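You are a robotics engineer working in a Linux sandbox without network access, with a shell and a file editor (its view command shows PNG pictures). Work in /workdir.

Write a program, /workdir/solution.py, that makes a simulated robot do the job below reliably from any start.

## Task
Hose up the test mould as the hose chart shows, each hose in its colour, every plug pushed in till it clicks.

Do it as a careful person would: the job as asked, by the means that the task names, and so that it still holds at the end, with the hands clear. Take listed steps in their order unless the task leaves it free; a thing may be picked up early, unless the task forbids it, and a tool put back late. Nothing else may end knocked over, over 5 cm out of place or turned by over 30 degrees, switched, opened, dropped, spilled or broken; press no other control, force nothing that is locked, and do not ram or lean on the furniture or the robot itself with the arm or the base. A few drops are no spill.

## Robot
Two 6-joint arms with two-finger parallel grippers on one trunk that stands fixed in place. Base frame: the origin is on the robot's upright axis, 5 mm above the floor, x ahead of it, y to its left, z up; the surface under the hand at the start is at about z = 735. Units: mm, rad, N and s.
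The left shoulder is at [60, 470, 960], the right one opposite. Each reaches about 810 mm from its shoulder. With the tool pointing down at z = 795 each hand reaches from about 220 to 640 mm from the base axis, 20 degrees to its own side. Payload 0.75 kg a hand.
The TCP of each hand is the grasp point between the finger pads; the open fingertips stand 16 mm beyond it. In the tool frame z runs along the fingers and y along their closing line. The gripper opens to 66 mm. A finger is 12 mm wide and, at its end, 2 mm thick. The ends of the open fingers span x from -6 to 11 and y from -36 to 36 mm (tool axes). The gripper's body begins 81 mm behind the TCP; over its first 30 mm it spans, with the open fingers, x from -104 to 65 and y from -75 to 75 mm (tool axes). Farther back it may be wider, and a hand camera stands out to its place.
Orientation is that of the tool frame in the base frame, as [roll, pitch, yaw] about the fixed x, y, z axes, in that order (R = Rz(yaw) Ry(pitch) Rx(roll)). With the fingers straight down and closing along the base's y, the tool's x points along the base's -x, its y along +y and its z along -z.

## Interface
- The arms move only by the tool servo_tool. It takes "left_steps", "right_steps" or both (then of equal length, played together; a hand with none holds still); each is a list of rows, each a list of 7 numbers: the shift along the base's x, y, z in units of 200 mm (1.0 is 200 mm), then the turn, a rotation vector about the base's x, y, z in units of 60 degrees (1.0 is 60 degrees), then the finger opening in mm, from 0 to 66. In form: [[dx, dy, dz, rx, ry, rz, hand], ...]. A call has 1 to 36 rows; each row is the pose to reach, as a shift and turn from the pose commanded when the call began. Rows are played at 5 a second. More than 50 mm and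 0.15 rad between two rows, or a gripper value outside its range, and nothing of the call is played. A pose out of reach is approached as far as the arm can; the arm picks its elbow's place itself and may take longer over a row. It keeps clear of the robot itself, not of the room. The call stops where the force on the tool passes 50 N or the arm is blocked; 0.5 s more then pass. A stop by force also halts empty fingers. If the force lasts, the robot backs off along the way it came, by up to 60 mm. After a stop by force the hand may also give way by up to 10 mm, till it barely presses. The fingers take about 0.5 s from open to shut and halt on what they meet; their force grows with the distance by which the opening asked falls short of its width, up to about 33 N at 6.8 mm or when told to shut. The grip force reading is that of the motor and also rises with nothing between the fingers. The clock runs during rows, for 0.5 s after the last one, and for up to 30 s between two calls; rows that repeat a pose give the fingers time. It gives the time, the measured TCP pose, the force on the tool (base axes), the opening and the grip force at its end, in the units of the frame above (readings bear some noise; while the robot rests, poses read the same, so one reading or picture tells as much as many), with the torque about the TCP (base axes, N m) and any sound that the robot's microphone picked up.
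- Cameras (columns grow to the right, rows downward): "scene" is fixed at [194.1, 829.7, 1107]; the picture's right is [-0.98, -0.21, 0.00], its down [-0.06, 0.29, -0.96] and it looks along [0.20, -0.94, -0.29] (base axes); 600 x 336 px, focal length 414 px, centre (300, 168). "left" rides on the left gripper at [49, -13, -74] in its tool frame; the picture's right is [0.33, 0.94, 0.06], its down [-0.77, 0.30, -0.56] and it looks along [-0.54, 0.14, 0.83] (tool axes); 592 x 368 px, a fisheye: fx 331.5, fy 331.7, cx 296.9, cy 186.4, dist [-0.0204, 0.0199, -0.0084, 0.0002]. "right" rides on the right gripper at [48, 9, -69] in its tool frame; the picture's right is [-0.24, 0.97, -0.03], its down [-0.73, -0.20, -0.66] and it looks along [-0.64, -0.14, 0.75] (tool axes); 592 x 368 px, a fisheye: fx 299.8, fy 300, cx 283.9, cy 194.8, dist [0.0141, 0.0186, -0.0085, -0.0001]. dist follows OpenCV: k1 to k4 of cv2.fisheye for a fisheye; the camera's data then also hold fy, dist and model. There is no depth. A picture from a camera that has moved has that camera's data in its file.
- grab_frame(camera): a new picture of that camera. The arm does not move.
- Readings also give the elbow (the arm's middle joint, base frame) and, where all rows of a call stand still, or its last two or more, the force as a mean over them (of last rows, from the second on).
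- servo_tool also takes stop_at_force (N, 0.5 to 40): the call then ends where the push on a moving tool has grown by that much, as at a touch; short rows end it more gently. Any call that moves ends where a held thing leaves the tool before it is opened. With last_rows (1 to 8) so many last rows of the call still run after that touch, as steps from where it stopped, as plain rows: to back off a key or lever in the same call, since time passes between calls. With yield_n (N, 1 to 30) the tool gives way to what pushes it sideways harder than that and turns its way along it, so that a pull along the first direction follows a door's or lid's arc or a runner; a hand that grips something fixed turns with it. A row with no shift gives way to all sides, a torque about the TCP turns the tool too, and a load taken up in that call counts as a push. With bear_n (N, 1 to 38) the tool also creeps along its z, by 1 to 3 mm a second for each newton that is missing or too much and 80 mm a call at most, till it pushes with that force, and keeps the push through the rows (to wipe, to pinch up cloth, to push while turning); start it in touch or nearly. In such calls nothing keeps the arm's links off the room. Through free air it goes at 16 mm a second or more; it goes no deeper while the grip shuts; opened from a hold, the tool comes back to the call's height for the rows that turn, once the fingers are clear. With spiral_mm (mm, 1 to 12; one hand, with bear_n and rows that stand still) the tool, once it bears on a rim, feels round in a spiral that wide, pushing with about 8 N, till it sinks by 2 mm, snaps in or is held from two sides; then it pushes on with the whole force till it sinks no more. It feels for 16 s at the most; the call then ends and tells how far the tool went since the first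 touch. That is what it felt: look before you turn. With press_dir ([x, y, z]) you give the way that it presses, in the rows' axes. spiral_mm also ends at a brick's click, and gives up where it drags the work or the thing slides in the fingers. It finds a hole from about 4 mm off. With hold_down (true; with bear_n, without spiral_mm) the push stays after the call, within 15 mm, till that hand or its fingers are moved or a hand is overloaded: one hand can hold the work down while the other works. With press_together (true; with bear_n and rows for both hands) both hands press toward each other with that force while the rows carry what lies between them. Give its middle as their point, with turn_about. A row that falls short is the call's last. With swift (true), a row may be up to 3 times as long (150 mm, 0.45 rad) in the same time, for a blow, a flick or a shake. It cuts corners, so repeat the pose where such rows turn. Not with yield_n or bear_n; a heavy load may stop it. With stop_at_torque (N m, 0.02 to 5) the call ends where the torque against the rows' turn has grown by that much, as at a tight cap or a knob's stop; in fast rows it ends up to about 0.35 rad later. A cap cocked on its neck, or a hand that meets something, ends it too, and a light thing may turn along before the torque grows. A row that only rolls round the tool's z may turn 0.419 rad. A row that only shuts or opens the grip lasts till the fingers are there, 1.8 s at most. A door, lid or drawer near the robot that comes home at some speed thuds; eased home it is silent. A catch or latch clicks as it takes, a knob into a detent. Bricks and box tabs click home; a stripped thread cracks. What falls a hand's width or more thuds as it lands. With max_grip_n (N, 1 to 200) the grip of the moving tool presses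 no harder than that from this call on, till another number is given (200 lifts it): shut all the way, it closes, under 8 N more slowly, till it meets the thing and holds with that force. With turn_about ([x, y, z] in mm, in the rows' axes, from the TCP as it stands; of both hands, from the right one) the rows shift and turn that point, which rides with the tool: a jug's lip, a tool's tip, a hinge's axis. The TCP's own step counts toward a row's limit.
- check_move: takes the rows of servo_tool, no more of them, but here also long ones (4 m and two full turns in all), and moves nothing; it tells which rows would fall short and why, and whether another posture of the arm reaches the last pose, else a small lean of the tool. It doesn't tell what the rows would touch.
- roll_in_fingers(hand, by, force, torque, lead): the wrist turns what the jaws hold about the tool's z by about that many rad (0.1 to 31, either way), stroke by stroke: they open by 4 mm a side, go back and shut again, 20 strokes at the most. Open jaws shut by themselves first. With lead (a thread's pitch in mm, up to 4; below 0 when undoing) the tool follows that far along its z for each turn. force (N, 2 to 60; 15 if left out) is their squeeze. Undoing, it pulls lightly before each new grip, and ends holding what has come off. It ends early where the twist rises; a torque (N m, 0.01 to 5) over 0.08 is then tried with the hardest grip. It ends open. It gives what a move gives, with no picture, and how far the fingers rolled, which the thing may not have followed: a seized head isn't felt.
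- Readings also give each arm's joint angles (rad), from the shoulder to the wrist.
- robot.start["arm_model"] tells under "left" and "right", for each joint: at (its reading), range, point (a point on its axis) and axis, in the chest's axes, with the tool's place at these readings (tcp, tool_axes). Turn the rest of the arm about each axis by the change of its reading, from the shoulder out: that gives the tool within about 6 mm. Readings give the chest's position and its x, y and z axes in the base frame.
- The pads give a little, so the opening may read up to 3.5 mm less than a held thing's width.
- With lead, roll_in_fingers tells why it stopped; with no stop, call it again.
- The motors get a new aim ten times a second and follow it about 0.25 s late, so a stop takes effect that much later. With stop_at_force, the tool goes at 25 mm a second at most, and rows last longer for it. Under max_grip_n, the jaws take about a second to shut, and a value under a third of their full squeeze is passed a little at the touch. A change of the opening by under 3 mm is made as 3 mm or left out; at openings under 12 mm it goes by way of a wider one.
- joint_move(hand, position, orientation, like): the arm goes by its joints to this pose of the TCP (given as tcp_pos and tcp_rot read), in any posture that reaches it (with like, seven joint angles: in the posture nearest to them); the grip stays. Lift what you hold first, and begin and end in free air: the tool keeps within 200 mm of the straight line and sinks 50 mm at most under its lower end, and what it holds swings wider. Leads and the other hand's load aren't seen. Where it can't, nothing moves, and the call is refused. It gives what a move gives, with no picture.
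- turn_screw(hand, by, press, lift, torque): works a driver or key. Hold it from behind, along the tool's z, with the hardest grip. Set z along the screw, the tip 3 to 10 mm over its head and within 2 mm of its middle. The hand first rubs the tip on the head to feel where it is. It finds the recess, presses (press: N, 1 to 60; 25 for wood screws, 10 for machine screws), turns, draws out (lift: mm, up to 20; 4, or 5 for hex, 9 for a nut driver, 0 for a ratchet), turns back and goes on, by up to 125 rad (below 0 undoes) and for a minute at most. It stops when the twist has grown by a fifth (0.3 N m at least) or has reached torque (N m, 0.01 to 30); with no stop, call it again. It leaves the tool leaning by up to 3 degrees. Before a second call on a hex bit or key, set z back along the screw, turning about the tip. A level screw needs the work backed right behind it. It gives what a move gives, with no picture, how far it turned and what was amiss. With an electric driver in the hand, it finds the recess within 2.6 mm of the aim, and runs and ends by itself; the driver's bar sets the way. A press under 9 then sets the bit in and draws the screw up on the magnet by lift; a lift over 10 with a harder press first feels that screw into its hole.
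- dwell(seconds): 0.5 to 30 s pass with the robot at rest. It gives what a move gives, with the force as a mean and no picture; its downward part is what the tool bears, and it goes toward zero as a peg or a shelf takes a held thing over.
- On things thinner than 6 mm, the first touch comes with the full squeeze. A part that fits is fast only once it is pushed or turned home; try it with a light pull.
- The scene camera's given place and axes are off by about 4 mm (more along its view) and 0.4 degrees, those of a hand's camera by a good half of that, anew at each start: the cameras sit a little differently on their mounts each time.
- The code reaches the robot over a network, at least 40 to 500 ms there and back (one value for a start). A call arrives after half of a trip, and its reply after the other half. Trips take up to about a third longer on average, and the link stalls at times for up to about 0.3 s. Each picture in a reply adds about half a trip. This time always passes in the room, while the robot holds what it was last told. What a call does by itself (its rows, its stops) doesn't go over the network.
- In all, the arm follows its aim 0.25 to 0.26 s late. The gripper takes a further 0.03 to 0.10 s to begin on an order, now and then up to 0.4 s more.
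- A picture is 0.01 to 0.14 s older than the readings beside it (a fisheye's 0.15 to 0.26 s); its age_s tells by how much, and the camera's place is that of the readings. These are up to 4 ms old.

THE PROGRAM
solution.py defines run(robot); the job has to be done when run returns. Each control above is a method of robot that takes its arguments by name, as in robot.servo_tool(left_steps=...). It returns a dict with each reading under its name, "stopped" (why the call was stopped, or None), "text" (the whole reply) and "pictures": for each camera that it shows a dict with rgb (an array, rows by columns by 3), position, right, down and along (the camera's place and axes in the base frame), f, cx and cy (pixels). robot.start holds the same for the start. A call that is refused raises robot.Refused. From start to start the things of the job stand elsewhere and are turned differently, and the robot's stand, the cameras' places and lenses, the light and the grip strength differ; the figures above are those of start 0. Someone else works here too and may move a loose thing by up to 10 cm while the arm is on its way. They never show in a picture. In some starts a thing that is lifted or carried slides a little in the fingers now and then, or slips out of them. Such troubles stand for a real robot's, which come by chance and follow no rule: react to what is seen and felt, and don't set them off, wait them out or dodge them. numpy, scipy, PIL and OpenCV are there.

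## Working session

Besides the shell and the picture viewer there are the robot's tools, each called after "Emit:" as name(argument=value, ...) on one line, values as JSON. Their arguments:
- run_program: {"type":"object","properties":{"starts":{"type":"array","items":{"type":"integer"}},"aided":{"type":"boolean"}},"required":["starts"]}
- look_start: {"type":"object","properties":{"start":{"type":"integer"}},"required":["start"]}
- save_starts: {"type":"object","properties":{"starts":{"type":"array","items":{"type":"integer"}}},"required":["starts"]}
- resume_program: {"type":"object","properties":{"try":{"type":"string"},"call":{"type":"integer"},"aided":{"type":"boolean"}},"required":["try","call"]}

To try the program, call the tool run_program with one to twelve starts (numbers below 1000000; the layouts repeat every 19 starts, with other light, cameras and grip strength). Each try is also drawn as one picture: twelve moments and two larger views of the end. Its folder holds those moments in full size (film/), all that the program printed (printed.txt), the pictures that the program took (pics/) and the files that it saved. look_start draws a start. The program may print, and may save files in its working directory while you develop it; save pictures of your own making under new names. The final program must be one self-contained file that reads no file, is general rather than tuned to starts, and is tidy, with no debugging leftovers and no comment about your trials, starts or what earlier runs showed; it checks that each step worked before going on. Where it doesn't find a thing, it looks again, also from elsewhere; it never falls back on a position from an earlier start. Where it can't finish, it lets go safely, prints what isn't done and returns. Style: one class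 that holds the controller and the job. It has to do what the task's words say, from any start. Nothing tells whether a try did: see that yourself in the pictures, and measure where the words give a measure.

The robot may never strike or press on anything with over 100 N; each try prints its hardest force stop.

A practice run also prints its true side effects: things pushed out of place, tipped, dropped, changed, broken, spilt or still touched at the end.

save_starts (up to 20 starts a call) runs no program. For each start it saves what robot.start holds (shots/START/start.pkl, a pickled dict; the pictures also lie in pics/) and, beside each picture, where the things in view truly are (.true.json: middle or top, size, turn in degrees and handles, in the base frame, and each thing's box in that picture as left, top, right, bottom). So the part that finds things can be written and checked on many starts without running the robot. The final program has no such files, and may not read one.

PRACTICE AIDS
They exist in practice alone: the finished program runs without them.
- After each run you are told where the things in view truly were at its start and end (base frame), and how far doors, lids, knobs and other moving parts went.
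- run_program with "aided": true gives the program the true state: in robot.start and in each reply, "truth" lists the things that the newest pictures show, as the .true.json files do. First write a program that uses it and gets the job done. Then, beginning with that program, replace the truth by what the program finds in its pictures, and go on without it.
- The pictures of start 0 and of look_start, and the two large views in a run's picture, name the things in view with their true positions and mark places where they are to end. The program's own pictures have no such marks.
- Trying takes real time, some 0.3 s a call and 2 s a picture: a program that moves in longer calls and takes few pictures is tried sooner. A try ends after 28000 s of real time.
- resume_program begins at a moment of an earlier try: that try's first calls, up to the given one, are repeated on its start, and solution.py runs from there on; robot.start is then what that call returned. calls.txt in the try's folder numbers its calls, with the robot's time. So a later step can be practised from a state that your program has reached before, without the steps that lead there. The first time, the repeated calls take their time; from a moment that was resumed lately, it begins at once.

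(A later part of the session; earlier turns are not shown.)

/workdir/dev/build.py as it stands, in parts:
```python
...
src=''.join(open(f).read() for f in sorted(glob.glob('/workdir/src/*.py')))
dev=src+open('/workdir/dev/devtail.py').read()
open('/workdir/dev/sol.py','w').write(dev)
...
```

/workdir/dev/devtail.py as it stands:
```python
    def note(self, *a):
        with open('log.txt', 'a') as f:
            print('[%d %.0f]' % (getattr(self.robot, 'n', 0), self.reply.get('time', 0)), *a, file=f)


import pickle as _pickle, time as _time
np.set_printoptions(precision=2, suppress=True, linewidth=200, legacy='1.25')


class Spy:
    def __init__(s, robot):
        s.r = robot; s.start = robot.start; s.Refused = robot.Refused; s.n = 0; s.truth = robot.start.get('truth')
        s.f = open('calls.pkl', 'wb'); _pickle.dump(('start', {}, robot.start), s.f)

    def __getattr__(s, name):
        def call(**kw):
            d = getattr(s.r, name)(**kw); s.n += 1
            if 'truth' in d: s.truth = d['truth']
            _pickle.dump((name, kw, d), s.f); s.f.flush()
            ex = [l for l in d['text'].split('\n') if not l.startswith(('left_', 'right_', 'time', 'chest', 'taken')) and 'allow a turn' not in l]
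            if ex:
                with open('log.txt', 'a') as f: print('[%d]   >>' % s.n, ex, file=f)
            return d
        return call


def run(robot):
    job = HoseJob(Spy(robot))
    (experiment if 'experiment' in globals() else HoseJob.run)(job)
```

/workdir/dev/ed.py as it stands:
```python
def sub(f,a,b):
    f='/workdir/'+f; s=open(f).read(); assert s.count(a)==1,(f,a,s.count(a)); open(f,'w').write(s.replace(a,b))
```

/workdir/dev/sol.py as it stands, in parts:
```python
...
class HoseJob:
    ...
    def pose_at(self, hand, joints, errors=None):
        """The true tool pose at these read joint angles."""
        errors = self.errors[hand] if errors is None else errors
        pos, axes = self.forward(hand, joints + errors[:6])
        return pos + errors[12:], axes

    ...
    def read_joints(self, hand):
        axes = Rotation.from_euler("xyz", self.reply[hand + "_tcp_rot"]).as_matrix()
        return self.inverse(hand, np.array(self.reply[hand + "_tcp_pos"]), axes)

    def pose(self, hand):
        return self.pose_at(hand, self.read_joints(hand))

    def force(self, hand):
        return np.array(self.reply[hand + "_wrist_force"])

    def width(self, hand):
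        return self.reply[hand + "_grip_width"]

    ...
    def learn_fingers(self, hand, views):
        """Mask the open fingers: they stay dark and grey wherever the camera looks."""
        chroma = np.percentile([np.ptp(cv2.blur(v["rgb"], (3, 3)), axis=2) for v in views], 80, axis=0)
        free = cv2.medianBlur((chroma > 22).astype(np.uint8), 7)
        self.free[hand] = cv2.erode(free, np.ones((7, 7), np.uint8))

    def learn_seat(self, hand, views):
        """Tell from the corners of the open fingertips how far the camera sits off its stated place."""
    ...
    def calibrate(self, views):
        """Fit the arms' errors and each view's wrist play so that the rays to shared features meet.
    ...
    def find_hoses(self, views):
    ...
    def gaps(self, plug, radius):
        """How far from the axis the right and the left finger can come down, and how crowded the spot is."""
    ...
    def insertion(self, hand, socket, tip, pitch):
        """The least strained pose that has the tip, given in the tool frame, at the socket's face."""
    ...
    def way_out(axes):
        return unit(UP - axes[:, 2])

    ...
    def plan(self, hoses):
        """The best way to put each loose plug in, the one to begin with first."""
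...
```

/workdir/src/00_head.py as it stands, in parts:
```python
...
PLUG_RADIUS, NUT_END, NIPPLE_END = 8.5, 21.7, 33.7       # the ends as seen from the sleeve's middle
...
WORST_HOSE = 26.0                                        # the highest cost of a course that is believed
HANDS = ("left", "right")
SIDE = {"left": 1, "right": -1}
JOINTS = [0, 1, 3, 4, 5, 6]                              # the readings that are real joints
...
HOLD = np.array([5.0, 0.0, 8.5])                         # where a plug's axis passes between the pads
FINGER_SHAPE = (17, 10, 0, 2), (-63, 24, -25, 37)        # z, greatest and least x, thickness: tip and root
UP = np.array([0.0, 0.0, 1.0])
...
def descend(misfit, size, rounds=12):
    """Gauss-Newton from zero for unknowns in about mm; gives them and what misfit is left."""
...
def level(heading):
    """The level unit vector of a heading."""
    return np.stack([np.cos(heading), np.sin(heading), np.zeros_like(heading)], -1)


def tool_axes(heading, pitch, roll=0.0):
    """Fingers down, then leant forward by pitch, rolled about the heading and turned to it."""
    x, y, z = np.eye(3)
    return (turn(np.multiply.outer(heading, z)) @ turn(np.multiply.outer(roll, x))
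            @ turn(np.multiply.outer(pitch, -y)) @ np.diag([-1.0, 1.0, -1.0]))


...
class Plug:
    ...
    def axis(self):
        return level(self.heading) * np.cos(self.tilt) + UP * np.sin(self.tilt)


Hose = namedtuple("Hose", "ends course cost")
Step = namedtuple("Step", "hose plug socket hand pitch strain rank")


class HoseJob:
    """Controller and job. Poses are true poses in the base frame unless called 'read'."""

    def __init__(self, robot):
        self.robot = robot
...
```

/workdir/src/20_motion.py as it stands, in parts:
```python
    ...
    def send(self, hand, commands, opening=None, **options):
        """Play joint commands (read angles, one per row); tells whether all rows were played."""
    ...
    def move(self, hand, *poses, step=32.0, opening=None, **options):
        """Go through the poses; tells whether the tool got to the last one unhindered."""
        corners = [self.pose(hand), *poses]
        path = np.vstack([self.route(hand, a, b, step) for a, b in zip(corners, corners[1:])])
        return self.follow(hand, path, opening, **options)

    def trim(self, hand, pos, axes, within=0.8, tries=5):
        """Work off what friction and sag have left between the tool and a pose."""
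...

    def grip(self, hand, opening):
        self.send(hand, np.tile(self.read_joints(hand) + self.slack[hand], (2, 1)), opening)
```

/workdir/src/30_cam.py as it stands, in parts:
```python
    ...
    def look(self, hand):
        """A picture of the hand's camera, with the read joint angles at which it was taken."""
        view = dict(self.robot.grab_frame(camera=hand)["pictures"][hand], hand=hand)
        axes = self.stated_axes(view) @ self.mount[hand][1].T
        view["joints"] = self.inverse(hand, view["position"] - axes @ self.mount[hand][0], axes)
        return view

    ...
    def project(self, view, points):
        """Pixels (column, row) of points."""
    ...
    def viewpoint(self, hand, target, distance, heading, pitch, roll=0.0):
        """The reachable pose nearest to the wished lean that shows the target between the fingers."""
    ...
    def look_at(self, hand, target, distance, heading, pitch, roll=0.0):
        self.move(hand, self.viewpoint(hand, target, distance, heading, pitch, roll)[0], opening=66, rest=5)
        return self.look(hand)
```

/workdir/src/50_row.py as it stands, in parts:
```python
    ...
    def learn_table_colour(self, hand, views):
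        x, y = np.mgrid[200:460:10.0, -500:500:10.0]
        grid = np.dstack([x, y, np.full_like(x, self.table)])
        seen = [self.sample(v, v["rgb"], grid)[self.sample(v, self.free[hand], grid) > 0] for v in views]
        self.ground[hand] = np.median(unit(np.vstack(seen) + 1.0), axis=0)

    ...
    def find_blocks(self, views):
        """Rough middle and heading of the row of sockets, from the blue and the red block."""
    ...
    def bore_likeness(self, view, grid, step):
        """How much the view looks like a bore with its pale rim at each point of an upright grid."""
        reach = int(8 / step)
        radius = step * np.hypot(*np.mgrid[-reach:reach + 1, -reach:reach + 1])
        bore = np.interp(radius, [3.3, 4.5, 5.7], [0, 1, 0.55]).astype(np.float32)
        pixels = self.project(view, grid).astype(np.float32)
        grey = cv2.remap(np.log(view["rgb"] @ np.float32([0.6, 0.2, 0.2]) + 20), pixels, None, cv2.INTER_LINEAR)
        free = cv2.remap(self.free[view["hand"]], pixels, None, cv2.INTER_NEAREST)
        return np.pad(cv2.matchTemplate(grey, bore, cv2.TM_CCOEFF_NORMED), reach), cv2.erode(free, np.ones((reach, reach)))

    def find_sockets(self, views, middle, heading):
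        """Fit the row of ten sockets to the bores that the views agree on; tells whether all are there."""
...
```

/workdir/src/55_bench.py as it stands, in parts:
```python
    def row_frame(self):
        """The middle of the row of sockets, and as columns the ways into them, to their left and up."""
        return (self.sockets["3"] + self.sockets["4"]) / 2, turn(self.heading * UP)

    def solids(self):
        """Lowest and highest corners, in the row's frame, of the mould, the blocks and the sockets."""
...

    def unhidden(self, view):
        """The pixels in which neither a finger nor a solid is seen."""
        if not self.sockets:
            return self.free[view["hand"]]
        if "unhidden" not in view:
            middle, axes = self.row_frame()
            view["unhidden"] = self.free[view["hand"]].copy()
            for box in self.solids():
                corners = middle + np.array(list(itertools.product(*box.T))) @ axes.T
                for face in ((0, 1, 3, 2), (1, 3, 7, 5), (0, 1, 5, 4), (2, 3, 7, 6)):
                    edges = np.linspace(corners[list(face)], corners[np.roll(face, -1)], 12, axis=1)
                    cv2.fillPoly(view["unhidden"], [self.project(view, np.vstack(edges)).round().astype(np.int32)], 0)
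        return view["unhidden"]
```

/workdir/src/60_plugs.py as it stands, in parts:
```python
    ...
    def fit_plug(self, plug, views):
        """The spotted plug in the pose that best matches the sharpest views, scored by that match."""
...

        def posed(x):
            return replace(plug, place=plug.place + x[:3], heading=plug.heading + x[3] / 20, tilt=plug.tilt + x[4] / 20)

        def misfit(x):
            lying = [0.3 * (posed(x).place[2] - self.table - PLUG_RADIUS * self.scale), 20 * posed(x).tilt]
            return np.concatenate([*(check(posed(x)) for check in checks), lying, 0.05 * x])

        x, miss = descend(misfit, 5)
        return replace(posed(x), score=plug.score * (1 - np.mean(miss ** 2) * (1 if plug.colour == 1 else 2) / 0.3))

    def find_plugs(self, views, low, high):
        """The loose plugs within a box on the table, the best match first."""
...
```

View /workdir/w/a.png

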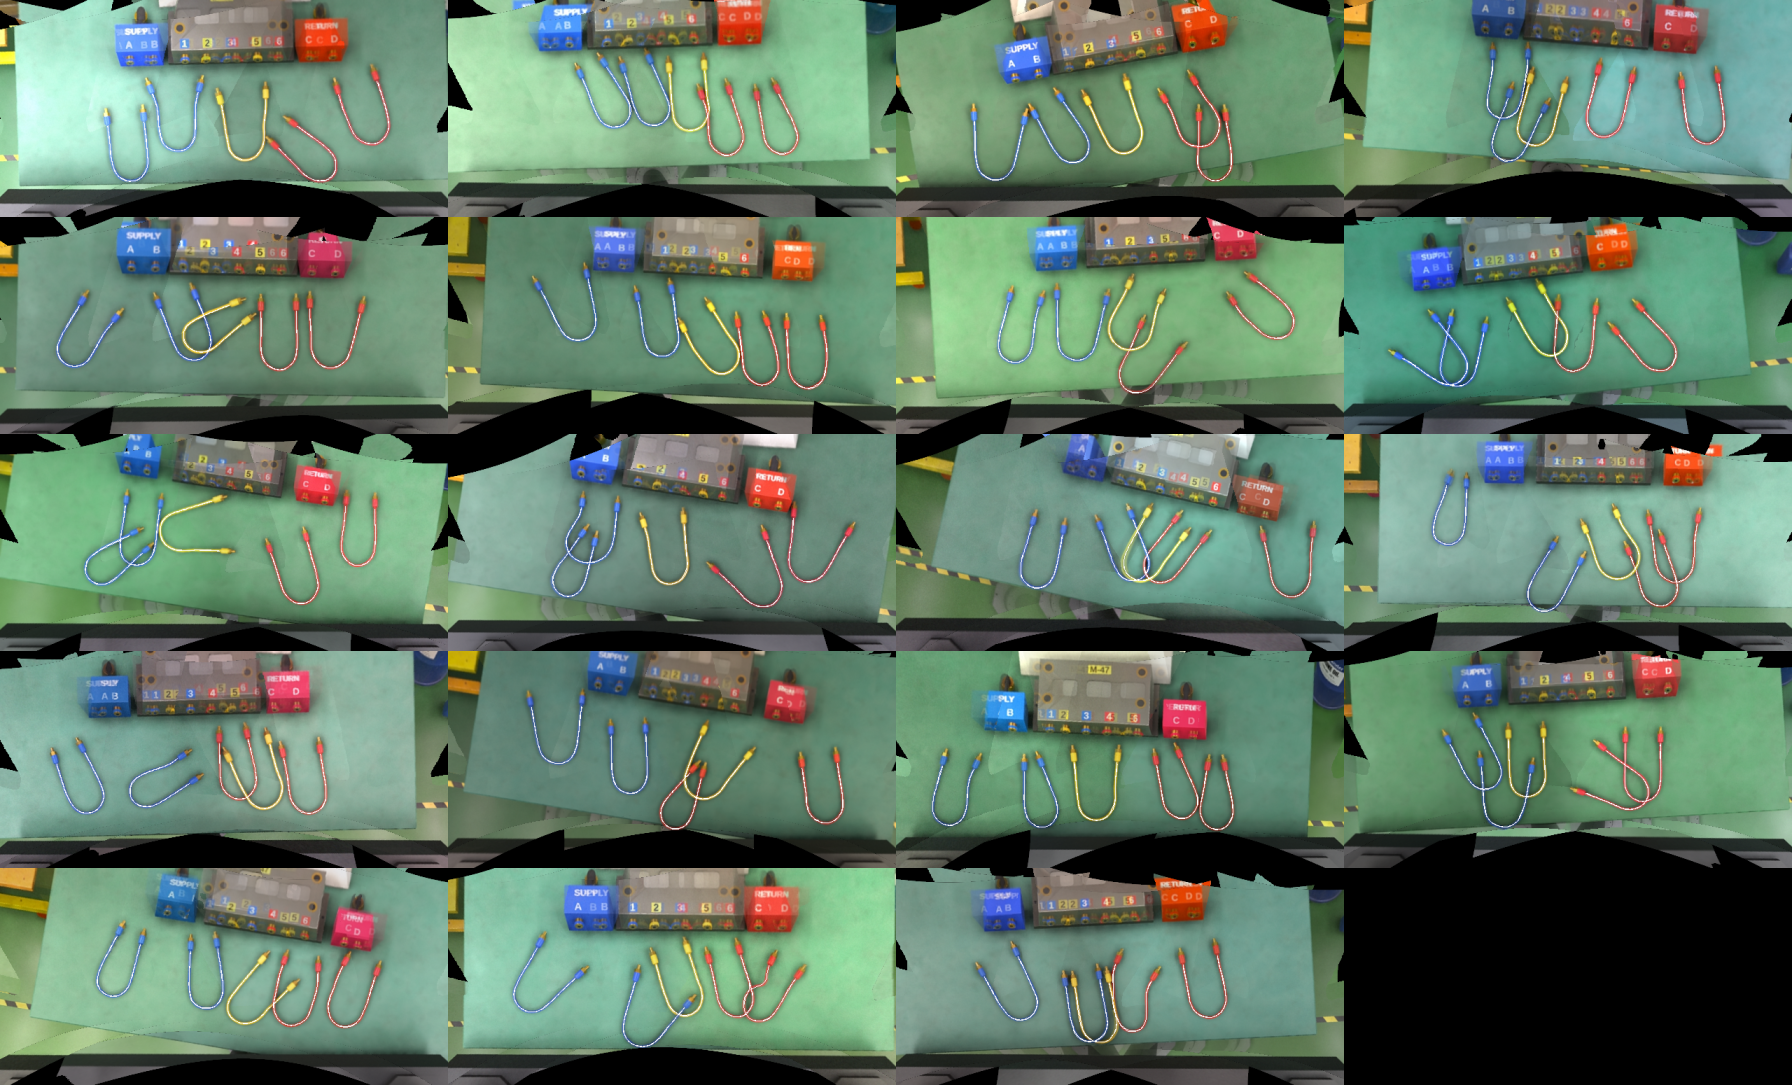

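```bash
cd /workdir && cat > /tmp/e.py <<'EOF'
import sys; sys.path.insert(0,'dev')
from ed import sub
sub('src/00_head.py','''        return level(self.heading) * np.cos(self.tilt) + UP * np.sin(self.tilt)
''','''        return level(self.heading) * np.cos(self.tilt) + UP * np.sin(self.tilt)

    def moved(self, pos, axes):
        """The plug, given in a frame that has this pose, as it lies outside of that frame."""
        x, y, z = axes @ self.axis
        return replace(self, place=pos + axes @ self.place, heading=np.arctan2(y, x), tilt=np.arcsin(z))

    def nudged(self, x):
        """The plug shifted and turned by five amounts in about mm."""
        return replace(self, place=self.place + x[:3], heading=self.heading + x[3] / 20, tilt=self.tilt + x[4] / 20)
''')
sub('src/00_head.py','''HANDS = ("left", "right")
''','''STATIONS = (100, -15), (290, 0), (480, 0)                 # of the survey: y and heading, for the left hand
ROW_VIEWS = [(0, 230, -30, 0, -10), (40, 170, 10, 25, -15), (110, 160, -35, 10, 0),  # place along the row,
             (130, 170, 40, 20, -10), (200, 240, 0, -10, 10),                        # distance, heading,
             (255, 160, -20, 15, 15), (255, 170, 35, 15, -10)]                       # pitch and roll
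HANDS = ("left", "right")
''')
sub('src/60_plugs.py','''
        def posed(x):
            return replace(plug, place=plug.place + x[:3], heading=plug.heading + x[3] / 20, tilt=plug.tilt + x[4] / 20)

        def misfit(x):
            lying = [0.3 * (posed(x).place[2] - self.table - PLUG_RADIUS * self.scale), 20 * posed(x).tilt]
            return np.concatenate([*(check(posed(x)) for check in checks), lying, 0.05 * x])

        x, miss = descend(misfit, 5)
        return replace(posed(x), score''','''
        def misfit(x):
            other = plug.nudged(x)
            lying = [0.3 * (other.place[2] - self.table - PLUG_RADIUS * self.scale), 20 * other.tilt]
            return np.concatenate([*(check(other) for check in checks), lying, 0.05 * x])

        x, miss = descend(misfit, 5)
        return replace(plug.nudged(x), score''')
sub('src/30_cam.py','''["pictures"][hand], hand=hand)''','''["pictures"][hand], hand=hand, opening=self.width(hand))''')
s=open('src/55_bench.py').read()
s=s[:s.index('    def unhidden')]+'''    def blank(self, view, mask, corners):
        """Blank a box, given by its eight corners, in a mask of the view."""
        for face in ((0, 1, 3, 2), (4, 5, 7, 6), (1, 3, 7, 5), (0, 1, 5, 4), (2, 3, 7, 6)):
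            edges = np.linspace(corners[list(face)], corners[np.roll(face, -1)], 12, axis=1)
            cv2.fillPoly(mask, [self.project(view, np.vstack(edges)).round().astype(np.int32)], 0)

    def past_fingers(self, view):
        """The pixels in which no finger is seen."""
        if view["opening"] > 60:
            return self.free[view["hand"]]
        pos, axes = self.pose_at(view["hand"], view["joints"])
        mask = np.ones(view["rgb"].shape[:2], np.uint8)
        for side in (-1, 1):
            corners = [[x, side * (view["opening"] / 2 + y), z] for z, back, front, thick in FINGER_SHAPE
                       for x in (back + 1, front) for y in (-0.5, 1.5 * thick + 1)]
            self.blank(view, mask, pos + corners @ axes.T)
        return mask

    def unhidden(self, view):
        """The pixels in which neither a finger nor a solid is seen."""
        if not self.sockets:
            return self.past_fingers(view)
        if "unhidden" not in view:
            middle, axes = self.row_frame()
            view["unhidden"] = self.past_fingers(view).copy()
            for box in self.solids():
                self.blank(view, view["unhidden"], middle + list(itertools.product(*box.T)) @ axes.T)
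        return view["unhidden"]

'''
open('src/55_bench.py','w').write(s)
sub('src/50_row.py','''cv2.remap(self.free[view["hand"]], pixels''','''cv2.remap(self.past_fingers(view), pixels''')
sub('src/20_motion.py','''    def grip(self, hand, opening):
        self.send(hand, np.tile(self.read_joints(hand) + self.slack[hand], (2, 1)), opening)
''','''    def stay(self, hand, rows, opening=None, **options):
        return self.send(hand, np.tile(self.read_joints(hand) + self.slack[hand], (rows, 1)), opening, **options)
''')
EOF
python3 /tmp/e.py
cat > src/80_handle.py <<'EOF'
    # ---------------------------------------------------------------- handling

    def above(self, pos):
        """Over a position, high enough to pass the hoses that are plugged in."""
        return pos + UP * max(self.table + 100 - pos[2], 0)

    def rise(self, hand):
        pos, axes = self.pose(hand)
        pos = pos + 50 * self.way_out(axes)
        return self.move(hand, (pos, axes), (self.above(pos), axes), step=16)

    def sight_plug(self, hand, plug, pitch):
        """The plug as it is seen from right above it, or None if it has gone."""
        axes = tool_axes(plug.heading, pitch)
        pos = plug.place - axes @ HOLD + 60 * self.way_out(axes)
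        self.move(hand, (self.above(pos), axes), (pos, axes), opening=34, rest=5)
        self.note('VIEW hover')  #D
        view = self.look(hand)
        seen = self.fit_plug(replace(plug, score=1.0), [view])
        self.note('sight', (seen.place - plug.place).round(1), np.degrees([seen.heading - plug.heading, seen.tilt]).round(), round(seen.score, 2))  #D
        return seen if seen.score > 0.3 else None

    def take(self, hand, plug, pitch):
        """Grip the plug's sleeve with the fingertips on the table; gives how it lies in the tool frame."""
        (right, left), _ = self.gaps(plug, PLUG_RADIUS * self.scale)
        axes = tool_axes(plug.heading, pitch)
        pos = plug.place - 2 * plug.axis + (left - right) / 2 * axes[:, 1]
        pos[2] = self.table + PLUG_RADIUS
        pos -= axes @ HOLD
        near = pos + 26 * self.way_out(axes)
        self.move(hand, (near, axes), step=16, opening=left + right, rest=3)
        self.trim(hand, near, axes, within=1.3)
        self.move(hand, (pos, axes), (pos - 5 * UP, axes), step=5, rest=2, stop_at_force=12)
        self.note('down', (self.pose(hand)[0] - pos).round(1), self.force(hand), (right, left))  #D
        self.stay(hand, 3, 0)
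        at, at_axes = self.pose(hand)
        held = plug.moved(-at @ at_axes, at_axes.T)
        self.note('grip', self.width(hand), round(self.scale, 3), held.place.round(1), np.degrees([held.heading, held.tilt]).round(1))  #D
        if not 14 < self.width(hand) / self.scale < 20:
            return None
        tilt = np.arcsin(level(plug.heading) @ at_axes[:, 2])
        held = replace(held, heading=np.pi, tilt=tilt)
        return replace(held, place=HOLD + held.axis * ((held.place - HOLD) @ held.axis))

    def inspect(self, hand, held, tag=''):
        """How the held plug lies in the tool frame now."""
        self.note('VIEW', tag, held.place.round(2).tolist(), round(held.tilt, 4), held.colour)  #D
        self.look(hand)
        return held

    def bore_offset(self, hand, socket):
        """How far the hand's camera sees the socket's bore from where it is mapped."""
        steps = 0.25 * np.array([UP, level(self.heading + np.pi / 2)])
        offsets = (np.moveaxis(np.indices((129, 129)), 0, -1) - 64) @ steps
        self.note('VIEW bore', socket)  #D
        likeness, _ = self.bore_likeness(self.look(hand), self.sockets[socket] + offsets, 0.25)
        self.note('bore', offsets.reshape(-1, 3)[likeness.argmax()].round(1), likeness.max().round(2))  #D
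        return offsets.reshape(-1, 3)[likeness.argmax()] * (likeness.max() > 0.5)

    def plug_in(self, hand, held, socket):
        """Carry the held plug to the socket and push it in; tells whether it clicked."""
        ahead = level(self.heading)
        for attempt in range(3):
            pos, axes, _ = self.insertion(hand, socket, held.place + NIPPLE_END * self.scale * held.axis, held.tilt)
            self.move(hand, (self.above(pos - 50 * ahead), axes), step=20, rest=3)
            held = self.inspect(hand, held, 'way')
            if self.width(hand) < 12:
                return False
            self.move(hand, (pos - 28 * ahead, axes), step=16, rest=3)
            self.trim(hand, pos - 28 * ahead, axes, within=2.0)
            pos = pos + self.bore_offset(hand, socket)
            self.move(hand, (pos - 6 * ahead, axes), step=8, rest=3)
            self.trim(hand, pos - 6 * ahead, axes)
            held = self.inspect(hand, held, 'front')  #D
            self.stay(hand, 10, bear_n=30, spiral_mm=4, press_dir=ahead.tolist())
            self.note('pushed', socket, ((self.pose(hand)[0] - pos) @ self.row_frame()[1]).round(1), self.force(hand), self.width(hand))  #D
            held = self.inspect(hand, held, 'pushed')  #D
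            if "snap" in self.reply["text"]:
                return True
            self.move(hand, (self.pose(hand)[0] - 45 * ahead, axes), step=10)
        return False

    def put_down(self, hand):
        pos, axes = self.pose(hand)
        middle, frame = self.row_frame()
        pos = pos - frame[:, 0] * max((pos - middle) @ frame[:, 0] + 110, 0)
        low = pos + UP * (self.table + 20 - pos[2])
        self.move(hand, (self.above(pos), axes), step=20)
        self.move(hand, (low, axes), step=5, stop_at_force=12)

    def connect(self, step):
        """Put one plug into its socket; tells whether it clicked."""
        hand, clicked = step.hand, False
        self.note('STEP', step.socket, hand, round(np.degrees(step.pitch)), step.plug.place.round(), round(np.degrees(step.plug.heading)))  #D
        plug = self.sight_plug(hand, step.plug, step.pitch)
        held = plug and self.take(hand, plug, step.pitch)
        if held:
            held = self.inspect(hand, held, 'grip')
            self.rise(hand)
            clicked = self.plug_in(hand, held, step.socket)
            if not clicked:
                self.put_down(hand)
        self.stay(hand, 2, 30)
        self.rise(hand)
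        return clicked

EOF
cat > src/90_job.py <<'EOF'
    # ---------------------------------------------------------------- the job

    def station(self, hand, y, heading):
        target = np.array([370, SIDE[hand] * y, self.table])
        return self.viewpoint(hand, target, 370, *np.radians([SIDE[hand] * heading, -25]))[0]

    def withdraw(self, hand):
        self.move(hand, self.station(hand, *STATIONS[-1]), opening=66)

    def survey(self, first="left"):
        """Pictures of the whole table from above; both hands end out of the way."""
        views = []
        for hand in sorted(HANDS, key=lambda hand: hand != first):
            for station in STATIONS:
                self.move(hand, self.station(hand, *station), opening=66, rest=5)
                views.append(self.look(hand))
        return views

    def view_row(self, hand, middle, heading):
        side, left = SIDE[hand], level(heading + np.pi / 2)
        views = [self.look_at(hand, middle + side * along * left, distance, *np.radians([side * swing, pitch, side * roll]) + [heading, 0, 0])
                 for along, distance, swing, pitch, roll in ROW_VIEWS]
        views += [self.look_at(hand, np.array([400, side * y, self.table]), 260, *np.radians([-20 * side, -15])) for y in (380, 190, 0)]
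        self.withdraw(hand)
        return views

    def find_row(self):
        """Calibrate the arms and find the sockets; tells whether that worked."""
        for hand in HANDS:
            self.withdraw(hand)
        views = self.survey()
        for hand in HANDS:
            own = [view for view in views if view["hand"] == hand]
            self.learn_fingers(hand, own)
            self.learn_table_colour(hand, own)
        row = self.find_blocks(views)
        for hand in HANDS:
            views += self.view_row(hand, *row)
            own = [view for view in views if view["hand"] == hand]
            self.learn_fingers(hand, own)
            self.learn_seat(hand, own)
        counts = self.calibrate(views)
        self.note('cal', counts)  #D
        return self.find_sockets(views, *self.find_blocks(views))

    def run(self):
        hand = "left"
        if self.find_row():
            for _ in range(16):
                self.keep()  #D
                steps = self.plan(self.find_hoses(self.survey(hand)))
                steps = [step for step in steps if step.strain < 10]
                if not steps:
                    break
                hand = steps[0].hand
                if self.connect(steps[0]):
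                    self.filled.add(steps[0].socket)
                else:
                    self.failures[steps[0].socket] += 1
        print("filled", "".join(sorted(self.filled)))

EOF
python3 - <<'EOF'
import sys; sys.path.insert(0,'/workdir/dev')
from ed import sub
sub('dev/devtail.py','''

import pickle as''','''
    def keep(self):
        d = {k: v for k, v in self.__dict__.items() if k not in ('robot', 'reply', 'hoses', 'cal', 'votes', 'note')}
        with open('state.pkl', 'ab') as f: _pickle.dump((self.robot.n, d), f)


import pickle as''')
EOF
python3 dev/build.py dev; python3 -c "import solution"; df -h /workdir | tail -1; du -sh runs
```

```text
/dev/vda        252G  3.0G   79G   4% /
1.2G	runs
```

Emit:
run_program(starts=[0,14,16,5], aided=true)

```text
start 0: the program ran to its end; ended at 1703 s after 855 calls; force stops 4, the hardest at 50 N; side effects: cool blue hose0 a was dropped, not set down; picture: runs/008_start0/film.png
truly, at the start (base frame, mm): blue water hose middle [262.0, 270.0, 740.0]; blue hose plug middle [372.0, 334.0, 744.0], turned -83.0 degrees; blue hose plug middle [383.0, 230.0, 744.0], turned -85.0 degrees; blue water hose middle [348.0, 134.0, 740.0]; blue hose plug middle [459.0, 213.0, 744.0], turned -69.0 degrees; blue hose plug middle [465.0, 67.0, 744.0], turned -104.0 degrees; yellow water hose middle [323.0, -63.0, 740.0]; yellow hose plug middle [430.0, 15.0, 744.0], turned -75.0 degrees; yellow hose plug middle [447.0, -120.0, 744.0], turned -88.0 degrees; red water hose middle [253.0, -252.0, 740.0]; red hose plug middle [299.0, -137.0, 744.0], turned -45.0 degrees; red hose plug middle [360.0, -189.0, 744.0], turned -36.0 degrees; red water hose middle [367.0, -412.0, 740.0]; red hose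 plug middle [458.0, -320.0, 744.0], turned -73.0 degrees; red hose plug middle [496.0, -429.0, 744.0], turned -70.0 degrees
truly, at the end (base frame, mm): blue water hose middle [371.0, 113.0, 756.0]; blue hose plug middle [452.0, 233.0, 746.0], turned -73.0 degrees; blue hose plug middle [500.0, 46.0, 746.0], turned -90.0 degrees; blue water hose middle [393.0, 117.0, 763.0]; blue hose plug middle [495.0, 204.0, 782.0], turned -88.0 degrees; blue hose plug middle [499.0, 6.0, 782.0], turned -92.0 degrees; yellow water hose middle [388.0, -25.0, 764.0]; yellow hose plug middle [498.0, 58.0, 782.0], turned -90.0 degrees; yellow hose plug middle [502.0, -101.0, 782.0], turned -88.0 degrees; red water hose middle [378.0, -167.0, 764.0]; red hose plug middle [466.0, -45.0, 746.0], turned -62.0 degrees; red hose plug middle [504.0, -246.0, 782.0], turned -90.0 degrees; red water hose middle [391.0, -231.0, 764.0]; red hose plug middle [503.0, -153.0, 782.0], turned -88.0 degrees; red hose plug middle [506.0, -306.0, 782.0], turned -89.0 degrees; hose chart middle [793.0, -28.0, 872.0], turned -88.0 degrees
filled 2356BCD

start 14: the program ran to its end; ended at 1478 s after 753 calls; force stops 0; side effects: none; picture: runs/008_start14/film.png
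truly, at the start (base frame, mm): blue water hose middle [279.0, 483.0, 754.0]; blue hose plug middle [398.0, 502.0, 758.0], turned -105.0 degrees; blue hose plug middle [386.0, 409.0, 758.0], turned -115.0 degrees; blue water hose middle [274.0, 232.0, 754.0]; blue hose plug middle [382.0, 276.0, 758.0], turned -90.0 degrees; blue hose plug middle [392.0, 233.0, 758.0], turned -68.0 degrees; yellow water hose middle [293.0, 71.0, 754.0]; yellow hose plug middle [408.0, 136.0, 758.0], turned -83.0 degrees; yellow hose plug middle [409.0, 9.0, 758.0], turned -96.0 degrees; red water hose middle [298.0, -163.0, 754.0]; red hose plug middle [400.0, -97.0, 758.0], turned -80.0 degrees; red hose plug middle [418.0, -161.0, 758.0], turned -66.0 degrees; red water hose middle [269.0, -274.0, 754.0]; red hose plug middle [384.0, -249.0, 758.0], turned -99.0 degrees; red hose plug middle [384.0, -294.0, 758.0], turned -78.0 degrees; hose chart middle [719.0, 68.0, 884.0], turned -93.0 degrees
truly, at the end (base frame, mm): blue water hose middle [334.0, 282.0, 779.0]; blue hose plug middle [450.0, 358.0, 797.0], turned -92.0 degrees; blue hose plug middle [444.0, 206.0, 797.0], turned -93.0 degrees; blue water hose middle [335.0, 203.0, 781.0]; blue hose plug middle [447.0, 299.0, 797.0], turned -91.0 degrees; blue hose plug middle [440.0, 101.0, 797.0], turned -94.0 degrees; yellow water hose middle [328.0, 77.0, 774.0]; yellow hose plug middle [442.0, 153.0, 797.0], turned -91.0 degrees; yellow hose plug middle [436.0, -4.0, 796.0], turned -93.0 degrees; red water hose middle [220.0, -63.0, 757.0]; red hose plug middle [323.0, 42.0, 759.0], turned -68.0 degrees; red hose plug middle [339.0, -148.0, 758.0], turned -102.0 degrees; red water hose middle [318.0, -129.0, 781.0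]; red hose plug middle [434.0, -57.0, 797.0], turned -90.0 degrees; red hose plug middle [429.0, -210.0, 797.0], turned -93.0 degrees
filled 12356ABD

start 16: the program ran to its end; ended at 1328 s after 699 calls; force stops 2, the hardest at 50 N; side effects: none; picture: runs/008_start16/film.png
truly, at the start (base frame, mm): blue water hose middle [407.0, 308.0, 744.0]; blue hose plug middle [527.0, 297.0, 747.0], turned -117.0 degrees; blue hose plug middle [503.0, 236.0, 747.0], turned -105.0 degrees; blue water hose middle [374.0, 54.0, 744.0]; blue hose plug middle [485.0, 98.0, 747.0], turned -92.0 degrees; blue hose plug middle [493.0, 26.0, 747.0], turned -80.0 degrees; yellow water hose middle [321.0, -76.0, 744.0]; yellow hose plug middle [445.0, -112.0, 747.0], turned -130.0 degrees; yellow hose plug middle [367.0, -197.0, 747.0], turned -137.0 degrees; red water hose middle [322.0, -197.0, 747.0]; red hose plug middle [444.0, -173.0, 748.0], turned -109.0 degrees; red hose plug middle [425.0, -266.0, 747.0], turned -91.0 degrees; red water hose middle [319.0, -353.0, 744.0]; red hose plug middle [441.0, -348.0, 747.0], turned -118.0 degrees; red hose plug middle [413.0, -438.0, 747.0], turned -109.0 degrees
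truly, at the end (base frame, mm): blue water hose middle [414.0, 115.0, 764.0]; blue hose plug middle [536.0, 175.0, 784.0], turned -98.0 degrees; blue hose plug middle [511.0, 20.0, 785.0], turned -99.0 degrees; blue water hose middle [404.0, 38.0, 768.0]; blue hose plug middle [527.0, 120.0, 784.0], turned -97.0 degrees; blue hose plug middle [494.0, -78.0, 784.0], turned -102.0 degrees; yellow water hose middle [379.0, -86.0, 769.0]; yellow hose plug middle [502.0, -30.0, 784.0], turned -97.0 degrees; yellow hose plug middle [478.0, -178.0, 784.0], turned -99.0 degrees; red water hose middle [364.0, -210.0, 771.0]; red hose plug middle [486.0, -129.0, 784.0], turned -98.0 degrees; red hose plug middle [454.0, -328.0, 785.0], turned -99.0 degrees; red water hose middle [347.0, -289.0, 767.0]; red hose plug middle [470.0, -227.0, 784.0], turned -99.0 degrees; red hose plug middle [445.0, -383.0, 785.0], turned -99.0 degrees
filled 123456ABCD

start 5: the program ran to its end; ended at 2011 s after 975 calls; force stops 4, the hardest at 55 N; side effects: none; picture: runs/008_start5/film.png
truly, at the start (base frame, mm): blue water hose middle [415.0, 283.0, 743.0]; blue hose plug middle [505.0, 391.0, 746.0], turned -60.0 degrees; blue hose plug middle [541.0, 251.0, 746.0], turned -77.0 degrees; blue water hose middle [375.0, 37.0, 742.0]; blue hose plug middle [478.0, 107.0, 746.0], turned -77.0 degrees; blue hose plug middle [500.0, 10.0, 746.0], turned -77.0 degrees; yellow water hose middle [322.0, -122.0, 743.0]; yellow hose plug middle [390.0, -22.0, 746.0], turned -64.0 degrees; yellow hose plug middle [449.0, -99.0, 746.0], turned -57.0 degrees; red water hose middle [296.0, -245.0, 743.0]; red hose plug middle [407.0, -181.0, 746.0], turned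 -81.0 degrees; red hose plug middle [411.0, -261.0, 746.0], turned -69.0 degrees; red water hose middle [287.0, -380.0, 743.0]; red hose plug middle [403.0, -320.0, 746.0], turned -88.0 degrees; red hose plug middle [399.0, -423.0, 746.0], turned -78.0 degrees
truly, at the end (base frame, mm): blue water hose middle [333.0, 107.0, 742.0]; blue hose plug middle [460.0, 180.0, 746.0], turned -80.0 degrees; blue hose plug middle [428.0, 9.0, 746.0], turned -109.0 degrees; blue water hose middle [359.0, 114.0, 757.0]; blue hose plug middle [519.0, 146.0, 783.0], turned -92.0 degrees; blue hose plug middle [341.0, -49.0, 755.0], turned -165.0 degrees; yellow water hose middle [322.0, -123.0, 742.0]; yellow hose plug middle [388.0, -9.0, 746.0], turned -59.0 degrees; yellow hose plug middle [453.0, -117.0, 746.0], turned -62.0 degrees; red water hose middle [358.0, -245.0, 758.0]; red hose plug middle [419.0, -112.0, 747.0], turned -52.0 degrees; red water hose middle [337.0, -214.0, 757.0]; red hose plug middle [504.0, -205.0, 783.0], turned -93.0 degrees; red hose plug middle [313.0, -362.0, 746.0], turned -156.0 degrees; hose chart middle [802.0, -117.0, 867.0], turned -92.0 degrees
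filled 6BC
```

```bash
cd /workdir; cat > dev/lg.sh <<'EOF'
# usage: lg.sh RUN [pattern]
grep -E "${2:-STEP|sight|down|grip |bore \[|pushed [0-9A-D]|>>}" /workdir/runs/$1/log.txt | grep -v VIEW | sed -E "s/'stops so far: [0-9]+, the hardest at [0-9]+ N',? ?//; s/; the commanded pose is now the measured one//; s/the (left|right) tool went since the first touch/went/; s/\((left|right) hand\)//; s/it sank and bears again, or is held from two sides/sank/; s/\(the readings are from after the stop\)//; s/ +/ /g" | grep -v '>> \[\]' | cut -c1-${3:-170}
EOF
bash dev/lg.sh 008_start16
```

```text
[68 146] STEP B left 15 [476. 96. 752.] -2
[70 161] sight [ 3. 0.8 -5.8] [-1. 1.] 0.9
[74 169] down [-0.1 -1.5 0.1] [-10.7 8.2 9.6] (15.099249542115176, 15.099249542115176)
[75 170] grip 16.6 0.953 [10.1 0.3 11.2] [-179.8 15.1]
[82 178] bore [ 0. 0.2 -0.8] 0.82
[85] >> ['went: [11.9, -1.7, -0.1]', 'heard: snap', 'stopped in row 10 : sank']
[85 184] pushed B [ 9.4 -0. -0.2] [ 4.7 -3.5 3.8] 16.6
[100 207] STEP A left 15 [520. 300. 750.] -27
[102 221] sight [ 2.1 -0.5 -3.4] [-0. 1.] 0.89
[105] >> ["stopped in row 10 : the force on the tool changed by as much as was asked; the commanded pose now lies on the row's line, as far along as the tool got"]
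[105 227] down [-0.1 2.3 -0.1] [-0.2 -1. 4.8] (15.099249542115176, 15.099249542115176)
[106 229] grip 16.6 0.953 [ 3.3 -1.4 12.3] [179.8 14.4]
[112 236] bore [ 0. 0. -0.5] 0.84
[115] >> ['went: [12.1, -1.9, -0.4]', 'heard: snap', 'stopped in row 10 : sank']
[115 243] pushed A [15.1 0.2 -0.8] [ 3.3 -3.6 4.8] 16.6
[130 267] STEP 3 left 30 [471. -1. 753.] -24
[132 282] sight [ 4.2 -1.1 -6.8] [-0. 5.] 0.87
[135] >> ["stopped in row 10 : the force on the tool changed by as much as was asked; the commanded pose now lies on the row's line, as far along as the tool got"]
[135 289] down [-2.1 -0.7 0.3] [-2.2 1.9 4.3] (15.099249542115176, 15.099249542115176)
[136 290] grip 16.3 0.953 [ 4.7 -0.4 13.6] [-179.9 24.5]
[142 297] bore [0. 0. 0.] 0.81
[148] >> ['went: [-0.4, -10.9, -1.8]']
[148 309] pushed 3 [ 16.5 -24.5 6. ] [-16.7 12.6 2.4] 16.3
[155 317] bore [ 0. 0.2 -0.2] 0.82
[163] >> ['went: [-0.6, -11.5, -2.1]']
[163 333] pushed 3 [ 16.4 -21. 7.7] [-13.9 6.5 1.8] 16.3
[169 339] bore [0. 0.2 0. ] 0.81
[177] >> ['went: [12.7, -2.5, 0.1]', 'heard: snap', 'stopped in row 10 : the force on the tool passed its limit at 50 N ']
[177 354] pushed 3 [15.9 -1. -0.4] [ 3.7 -2.9 5.1] 16.3
[192 377] STEP 1 left 25 [484. 59. 753.] -24
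[194 392] sight [ 3.6 -0.8 -6.7] [-0. 4.] 0.88
[197] >> ["stopped in row 9 : the force on the tool changed by as much as was asked; the commanded pose now lies on the row's line, as far along as the tool got"]
[197 398] down [-2.1 1. 0.1] [-2. 1.9 3.4] (15.099249542115176, 15.099249542115176)
[198 399] grip 16.3 0.953 [ 3. -4.2 13.5] [-179.2 20.4]
[205 407] bore [ 0. 0. -0.5] 0.84
[211] >> ['went: [-0.4, -13.2, -6.5]', ]
[211 424] pushed 1 [ 16.8 -24. 1.2] [ -2.7 -12.6 -2.5] 16.3
[218 432] bore [-0. -0.2 -0.2] 0.84
[226] >> ['went: [10.1, -30.1, -16.6]', 'stopped in row 10 : sank']
[226 448] pushed 1 [ 16.7 -33.3 -9.3] [ 6.1 -6.7 -0.3] 16.3
[233 456] bore [-0. -0.2 -0.5] 0.85
[241] >> ['went: [8.0, -37.6, -22.6]', 'stopped in row 10 : sank']
[241 470] pushed 1 [ 16.2 -43.4 -27.3] [ 9.6 -10.4 -2.8] 16.3
[259 503] STEP 1 left 25 [448. 27. 753.] -40
[261 517] sight [ 2.6 -1.3 -6.2] [-0. 1.] 0.91
[264] >> ["stopped in row 8 : the force on the tool changed by as much as was asked; the commanded pose now lies on the row's line, as far along as the tool got"]
[264 523] down [-4. 1.4 -0. ] [-1.7 1.8 3.5] (15.099249542115176, 15.099249542115176)
[265 525] grip 16.3 0.953 [ 0.9 1. 13.9] [-180. 23.5]
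[272 533] bore [-0. -0.2 -0.2] 0.84
[280] >> ['went: [1.2, 2.7, 3.6]', ]
[280 562] pushed 1 [ 16.5 -11.7 18.4] [-9.8 -8.7 -0.6] 16.3
[287 570] bore [-0. -0.2 -0.5] 0.84
[293] >> ['went: [9.6, -33.0, -21.6]', 'stopped in row 10 : sank']
[293 581] pushed 1 [ 16.2 -36.9 -12.1] [-0.9 0.3 0.1] 16.3
[300 589] bore [-0. -0.2 -0.2] 0.85
[308] >> ['went: [0.8, 2.5, 1.6]', ]
[308 618] pushed 1 [15.2 -5.4 11.5] [ -8.5 -11.8 -2.9] 16.3
[326 650] STEP 2 right 20 [ 439. -103. 746.] -40
[328 665] sight [-2.4 0.1 1.3] [0. 9.] 0.85
[334 676] down [2.3 1.9 1.7] [-3.6 -2.9 5.3] (15.099249542115176, 15.099249542115176)
[335 677] grip 16.6 0.953 [ 5.1 -3.3 12.8] [180. 11.4]
[341 684] bore [0.1 0.7 0.8] 0.83
[344] >> ['went: [18.4, 21.3, -7.8]', 'stopped in row 10 : sank']
[344 693] pushed 2 [ 11.5 30. -10.4] [ 1.5 2.3 -0.5] 16.6
[351 701] bore [0.1 0.7 0.8] 0.84
[359] >> ['went: [19.1, 25.9, -10.8]', 'stopped in row 10 : sank']
[359 716] pushed 2 [ 11.6 37.4 -11.4] [ 3.5 3.3 -1.1] 16.6
[365 722] bore [0.1 0.7 0.5] 0.84
[373] >> ['went: [9.5, -1.0, -0.7]', 'heard: snap', 'stopped in row 10 : sank']
[373 736] pushed 2 [10.3 -0.2 1.3] [3.3 4.5 4.6] 16.6
[388 760] STEP 4 right 15 [ 448. -171. 748.] -20
[390 774] sight [-0.1 -1.4 -0.3] [ 1. -1.] 0.86
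[392] >> ["stopped in row 9 : the force on the tool changed by as much as was asked; the commanded pose now lies on the row's line, as far along as the tool got"]
[392 778] down [-1.7 -0.7 0.3] [-0.3 0.7 4.4] (15.099249542115176, 15.099249542115176)
[393 780] grip 16.6 0.953 [ 2.7 0.2 12. ] [179.9 16.6]
[399 786] bore [0.1 0.7 0.5] 0.84
[402] >> ['went: [12.7, -2.5, -1.5]', 'heard: snap', 'stopped in row 10 : sank']
[402 796] pushed 4 [15.1 0.2 -1.6] [2.7 3.2 4.1] 16.6
[417 820] STEP 5 right 15 [ 406. -174. 745.] -45
[419 834] sight [-2.1 0.6 2.1] [0. 7.] 0.88
[426 846] down [ 0. 2.3 -0.1] [-3.1 -0.9 10.7] (15.099249542115176, 15.099249542115176)
[427 847] grip 16.3 0.953 [ 2.3 -1.3 11.5] [179.6 8.3]
[434 856] bore [0.1 0.7 0.2] 0.82
[442] >> ['went: [16.3, 12.4, -11.8]', 'stopped in row 10 : sank']
[442 870] pushed 5 [10.7 22.2 -5. ] [ 5.3 3.8 -2.7] 16.3
[448 876] bore [0.1 0.7 0.2] 0.82
[456] >> ['went: [9.9, -1.3, -1.5]', 'stopped in row 10 : sank']
[456 890] pushed 5 [ 8.5 0.7 -1.5] [2.4 1. 3.9] 16.3
[463 898] bore [0.1 0.7 0.2] 0.84
[470] >> ['went: [8.6, -0.5, -2.7]', 'heard: snap', 'stopped in row 10 : sank']
[470 911] pushed 5 [10.4 0.5 0.4] [-0.7 -1.2 2.3] 14.4
[485 934] STEP 1 left 25 [466. 29. 752.] -34
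[487 946] sight [ 2.1 -0.8 -5.1] [-0. 1.] 0.9
[491] >> ["stopped in row 8 : the force on the tool changed by as much as was asked; the commanded pose now lies on the row's line, as far along as the tool got"]
[491 954] down [-1.5 2.2 0. ] [-1.1 1. 2.5] (15.099249542115176, 15.099249542115176)
[492 955] grip 16.3 0.953 [ 2.1 -2. 12.7] [-179.8 23.9]
[499 964] bore [-0. -0.2 -0.2] 0.85
[507] >> ['went: [11.2, -23.9, -15.1]', 'stopped in row 10 : the force on the tool passed its limit at 50 N ']
[507 978] pushed 1 [ 16.3 -24.5 -21.9] [ 7.2 -8.3 -0.4] 16.3
[514 986] bore [-0. -0.2 -0.2] 0.85
[518] >> ['went: [13.0, -1.0, 0.1]', 'heard: snap', 'stopped in row 10 : sank']
[518 996] pushed 1 [15.4 -0.1 -0.2] [-1.5 1.6 2. ] 16.3
[533 1019] STEP C right 15 [ 455. -231. 752.] 1
[535 1027] sight [ 1.8 -0.1 -5. ] [0. 9.] 0.89
[537] >> ["stopped in row 10 : the force on the tool changed by as much as was asked; the commanded pose now lies on the row's line, as far along as the tool got"]
[537 1032] down [-1.3 0.8 0.5] [-3. -2. 2.6] (15.099249542115176, 15.099249542115176)
[538 1034] grip 16.3 0.953 [ 3.2 -1.7 12.1] [-180. 6.1]
[545 1042] bore [ 0. 0.2 -0.2] 0.82
[553] >> ['went: [15.5, 2.4, -14.6]', 'stopped in row 10 : sank']
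[553 1060] pushed C [ 14. 1.4 -20.8] [ 2.7 1.8 -0.9] 16.3
[559 1067] bore [ 0. 0. -0.2] 0.84
[564] >> ['went: [15.2, 0.8, -13.2]', 'stopped in row 10 : sank']
[564 1080] pushed C [ 13.9 3.4 -20.7] [ 1. 1.7 -0.8] 16.3
[571 1088] bore [ 0. 0.2 -0.2] 0.84
[579] >> ['went: [0.7, 2.1, -1.2]', ]
[579 1116] pushed C [ 0.1 6.3 -4.7] [-10.1 8.6 -3.2] 16.3
[583] >> ["stopped in row 18 : the force on the tool changed by as much as was asked; the commanded pose now lies on the row's line, as far along as the tool got"]
[597 1148] STEP 6 right 15 [ 436. -338. 747.] -31
[599 1157] sight [-0.9 -0.9 -0.8] [2. 1.] 0.88
[603] >> ["stopped in row 9 : the force on the tool changed by as much as was asked; the commanded pose now lies on the row's line, as far along as the tool got"]
[603 1164] down [-1.1 0.6 0.1] [ 0.8 -0.7 2.6] (15.099249542115176, 15.099249542115176)
[604 1166] grip 16.6 0.953 [ 2.6 -0.3 12.7] [180. 13.7]
[610 1173] bore [0.1 0.7 0. ] 0.84
[616] >> ['went: [9.5, -1.4, -0.7]', 'heard: snap', 'stopped in row 10 : sank']
[616 1184] pushed 6 [14.2 0.1 1. ] [-0.3 0.8 4.3] 16.6
[631 1208] STEP D right 15 [ 444. -350. 747.] -10
[633 1216] sight [-2. 0.3 1.6] [1. 8.] 0.89
[635] >> ["stopped in row 10 : the force on the tool changed by as much as was asked; the commanded pose now lies on the row's line, as far along as the tool got"]
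[635 1220] down [ 1.4 1.1 -0.2] [-0.2 1.3 3.1] (15.099249542115176, 15.099249542115176)
[636 1222] grip 16.6 0.953 [4.8 0.7 9.8] [179.6 6.5]
[643 1230] bore [ 0. 0.2 -0.5] 0.83
[647] >> ['went: [13.2, -2.6, 1.0]', 'heard: snap', 'stopped in row 10 : sank']
[647 1239] pushed D [11.6 0. 1.6] [-0.8 0.4 6.6] 16.6
[662 1263] STEP C right 15 [ 369. -272. 749.] -36
[664 1271] sight [-0.4 -0.6 -0.4] [-0. -8.] 0.86
[668] >> ["stopped in row 9 : the force on the tool changed by as much as was asked; the commanded pose now lies on the row's line, as far along as the tool got"]
[668 1279] down [-1.4 1.3 -0.3] [-2.5 0.3 3.2] (15.099249542115176, 15.099249542115176)
[669 1280] grip 16.6 0.953 [ 1.2 -0.3 10.6] [-179.6 23.2]
[676 1289] bore [ 0. 0. -0.5] 0.85
[684] >> ['went: [11.3, -2.0, -5.1]', 'heard: snap', 'stopped in row 10 : sank']
[684 1304] pushed C [13.2 0.3 -1.4] [-0.4 0.5 4. ] 16.3
```

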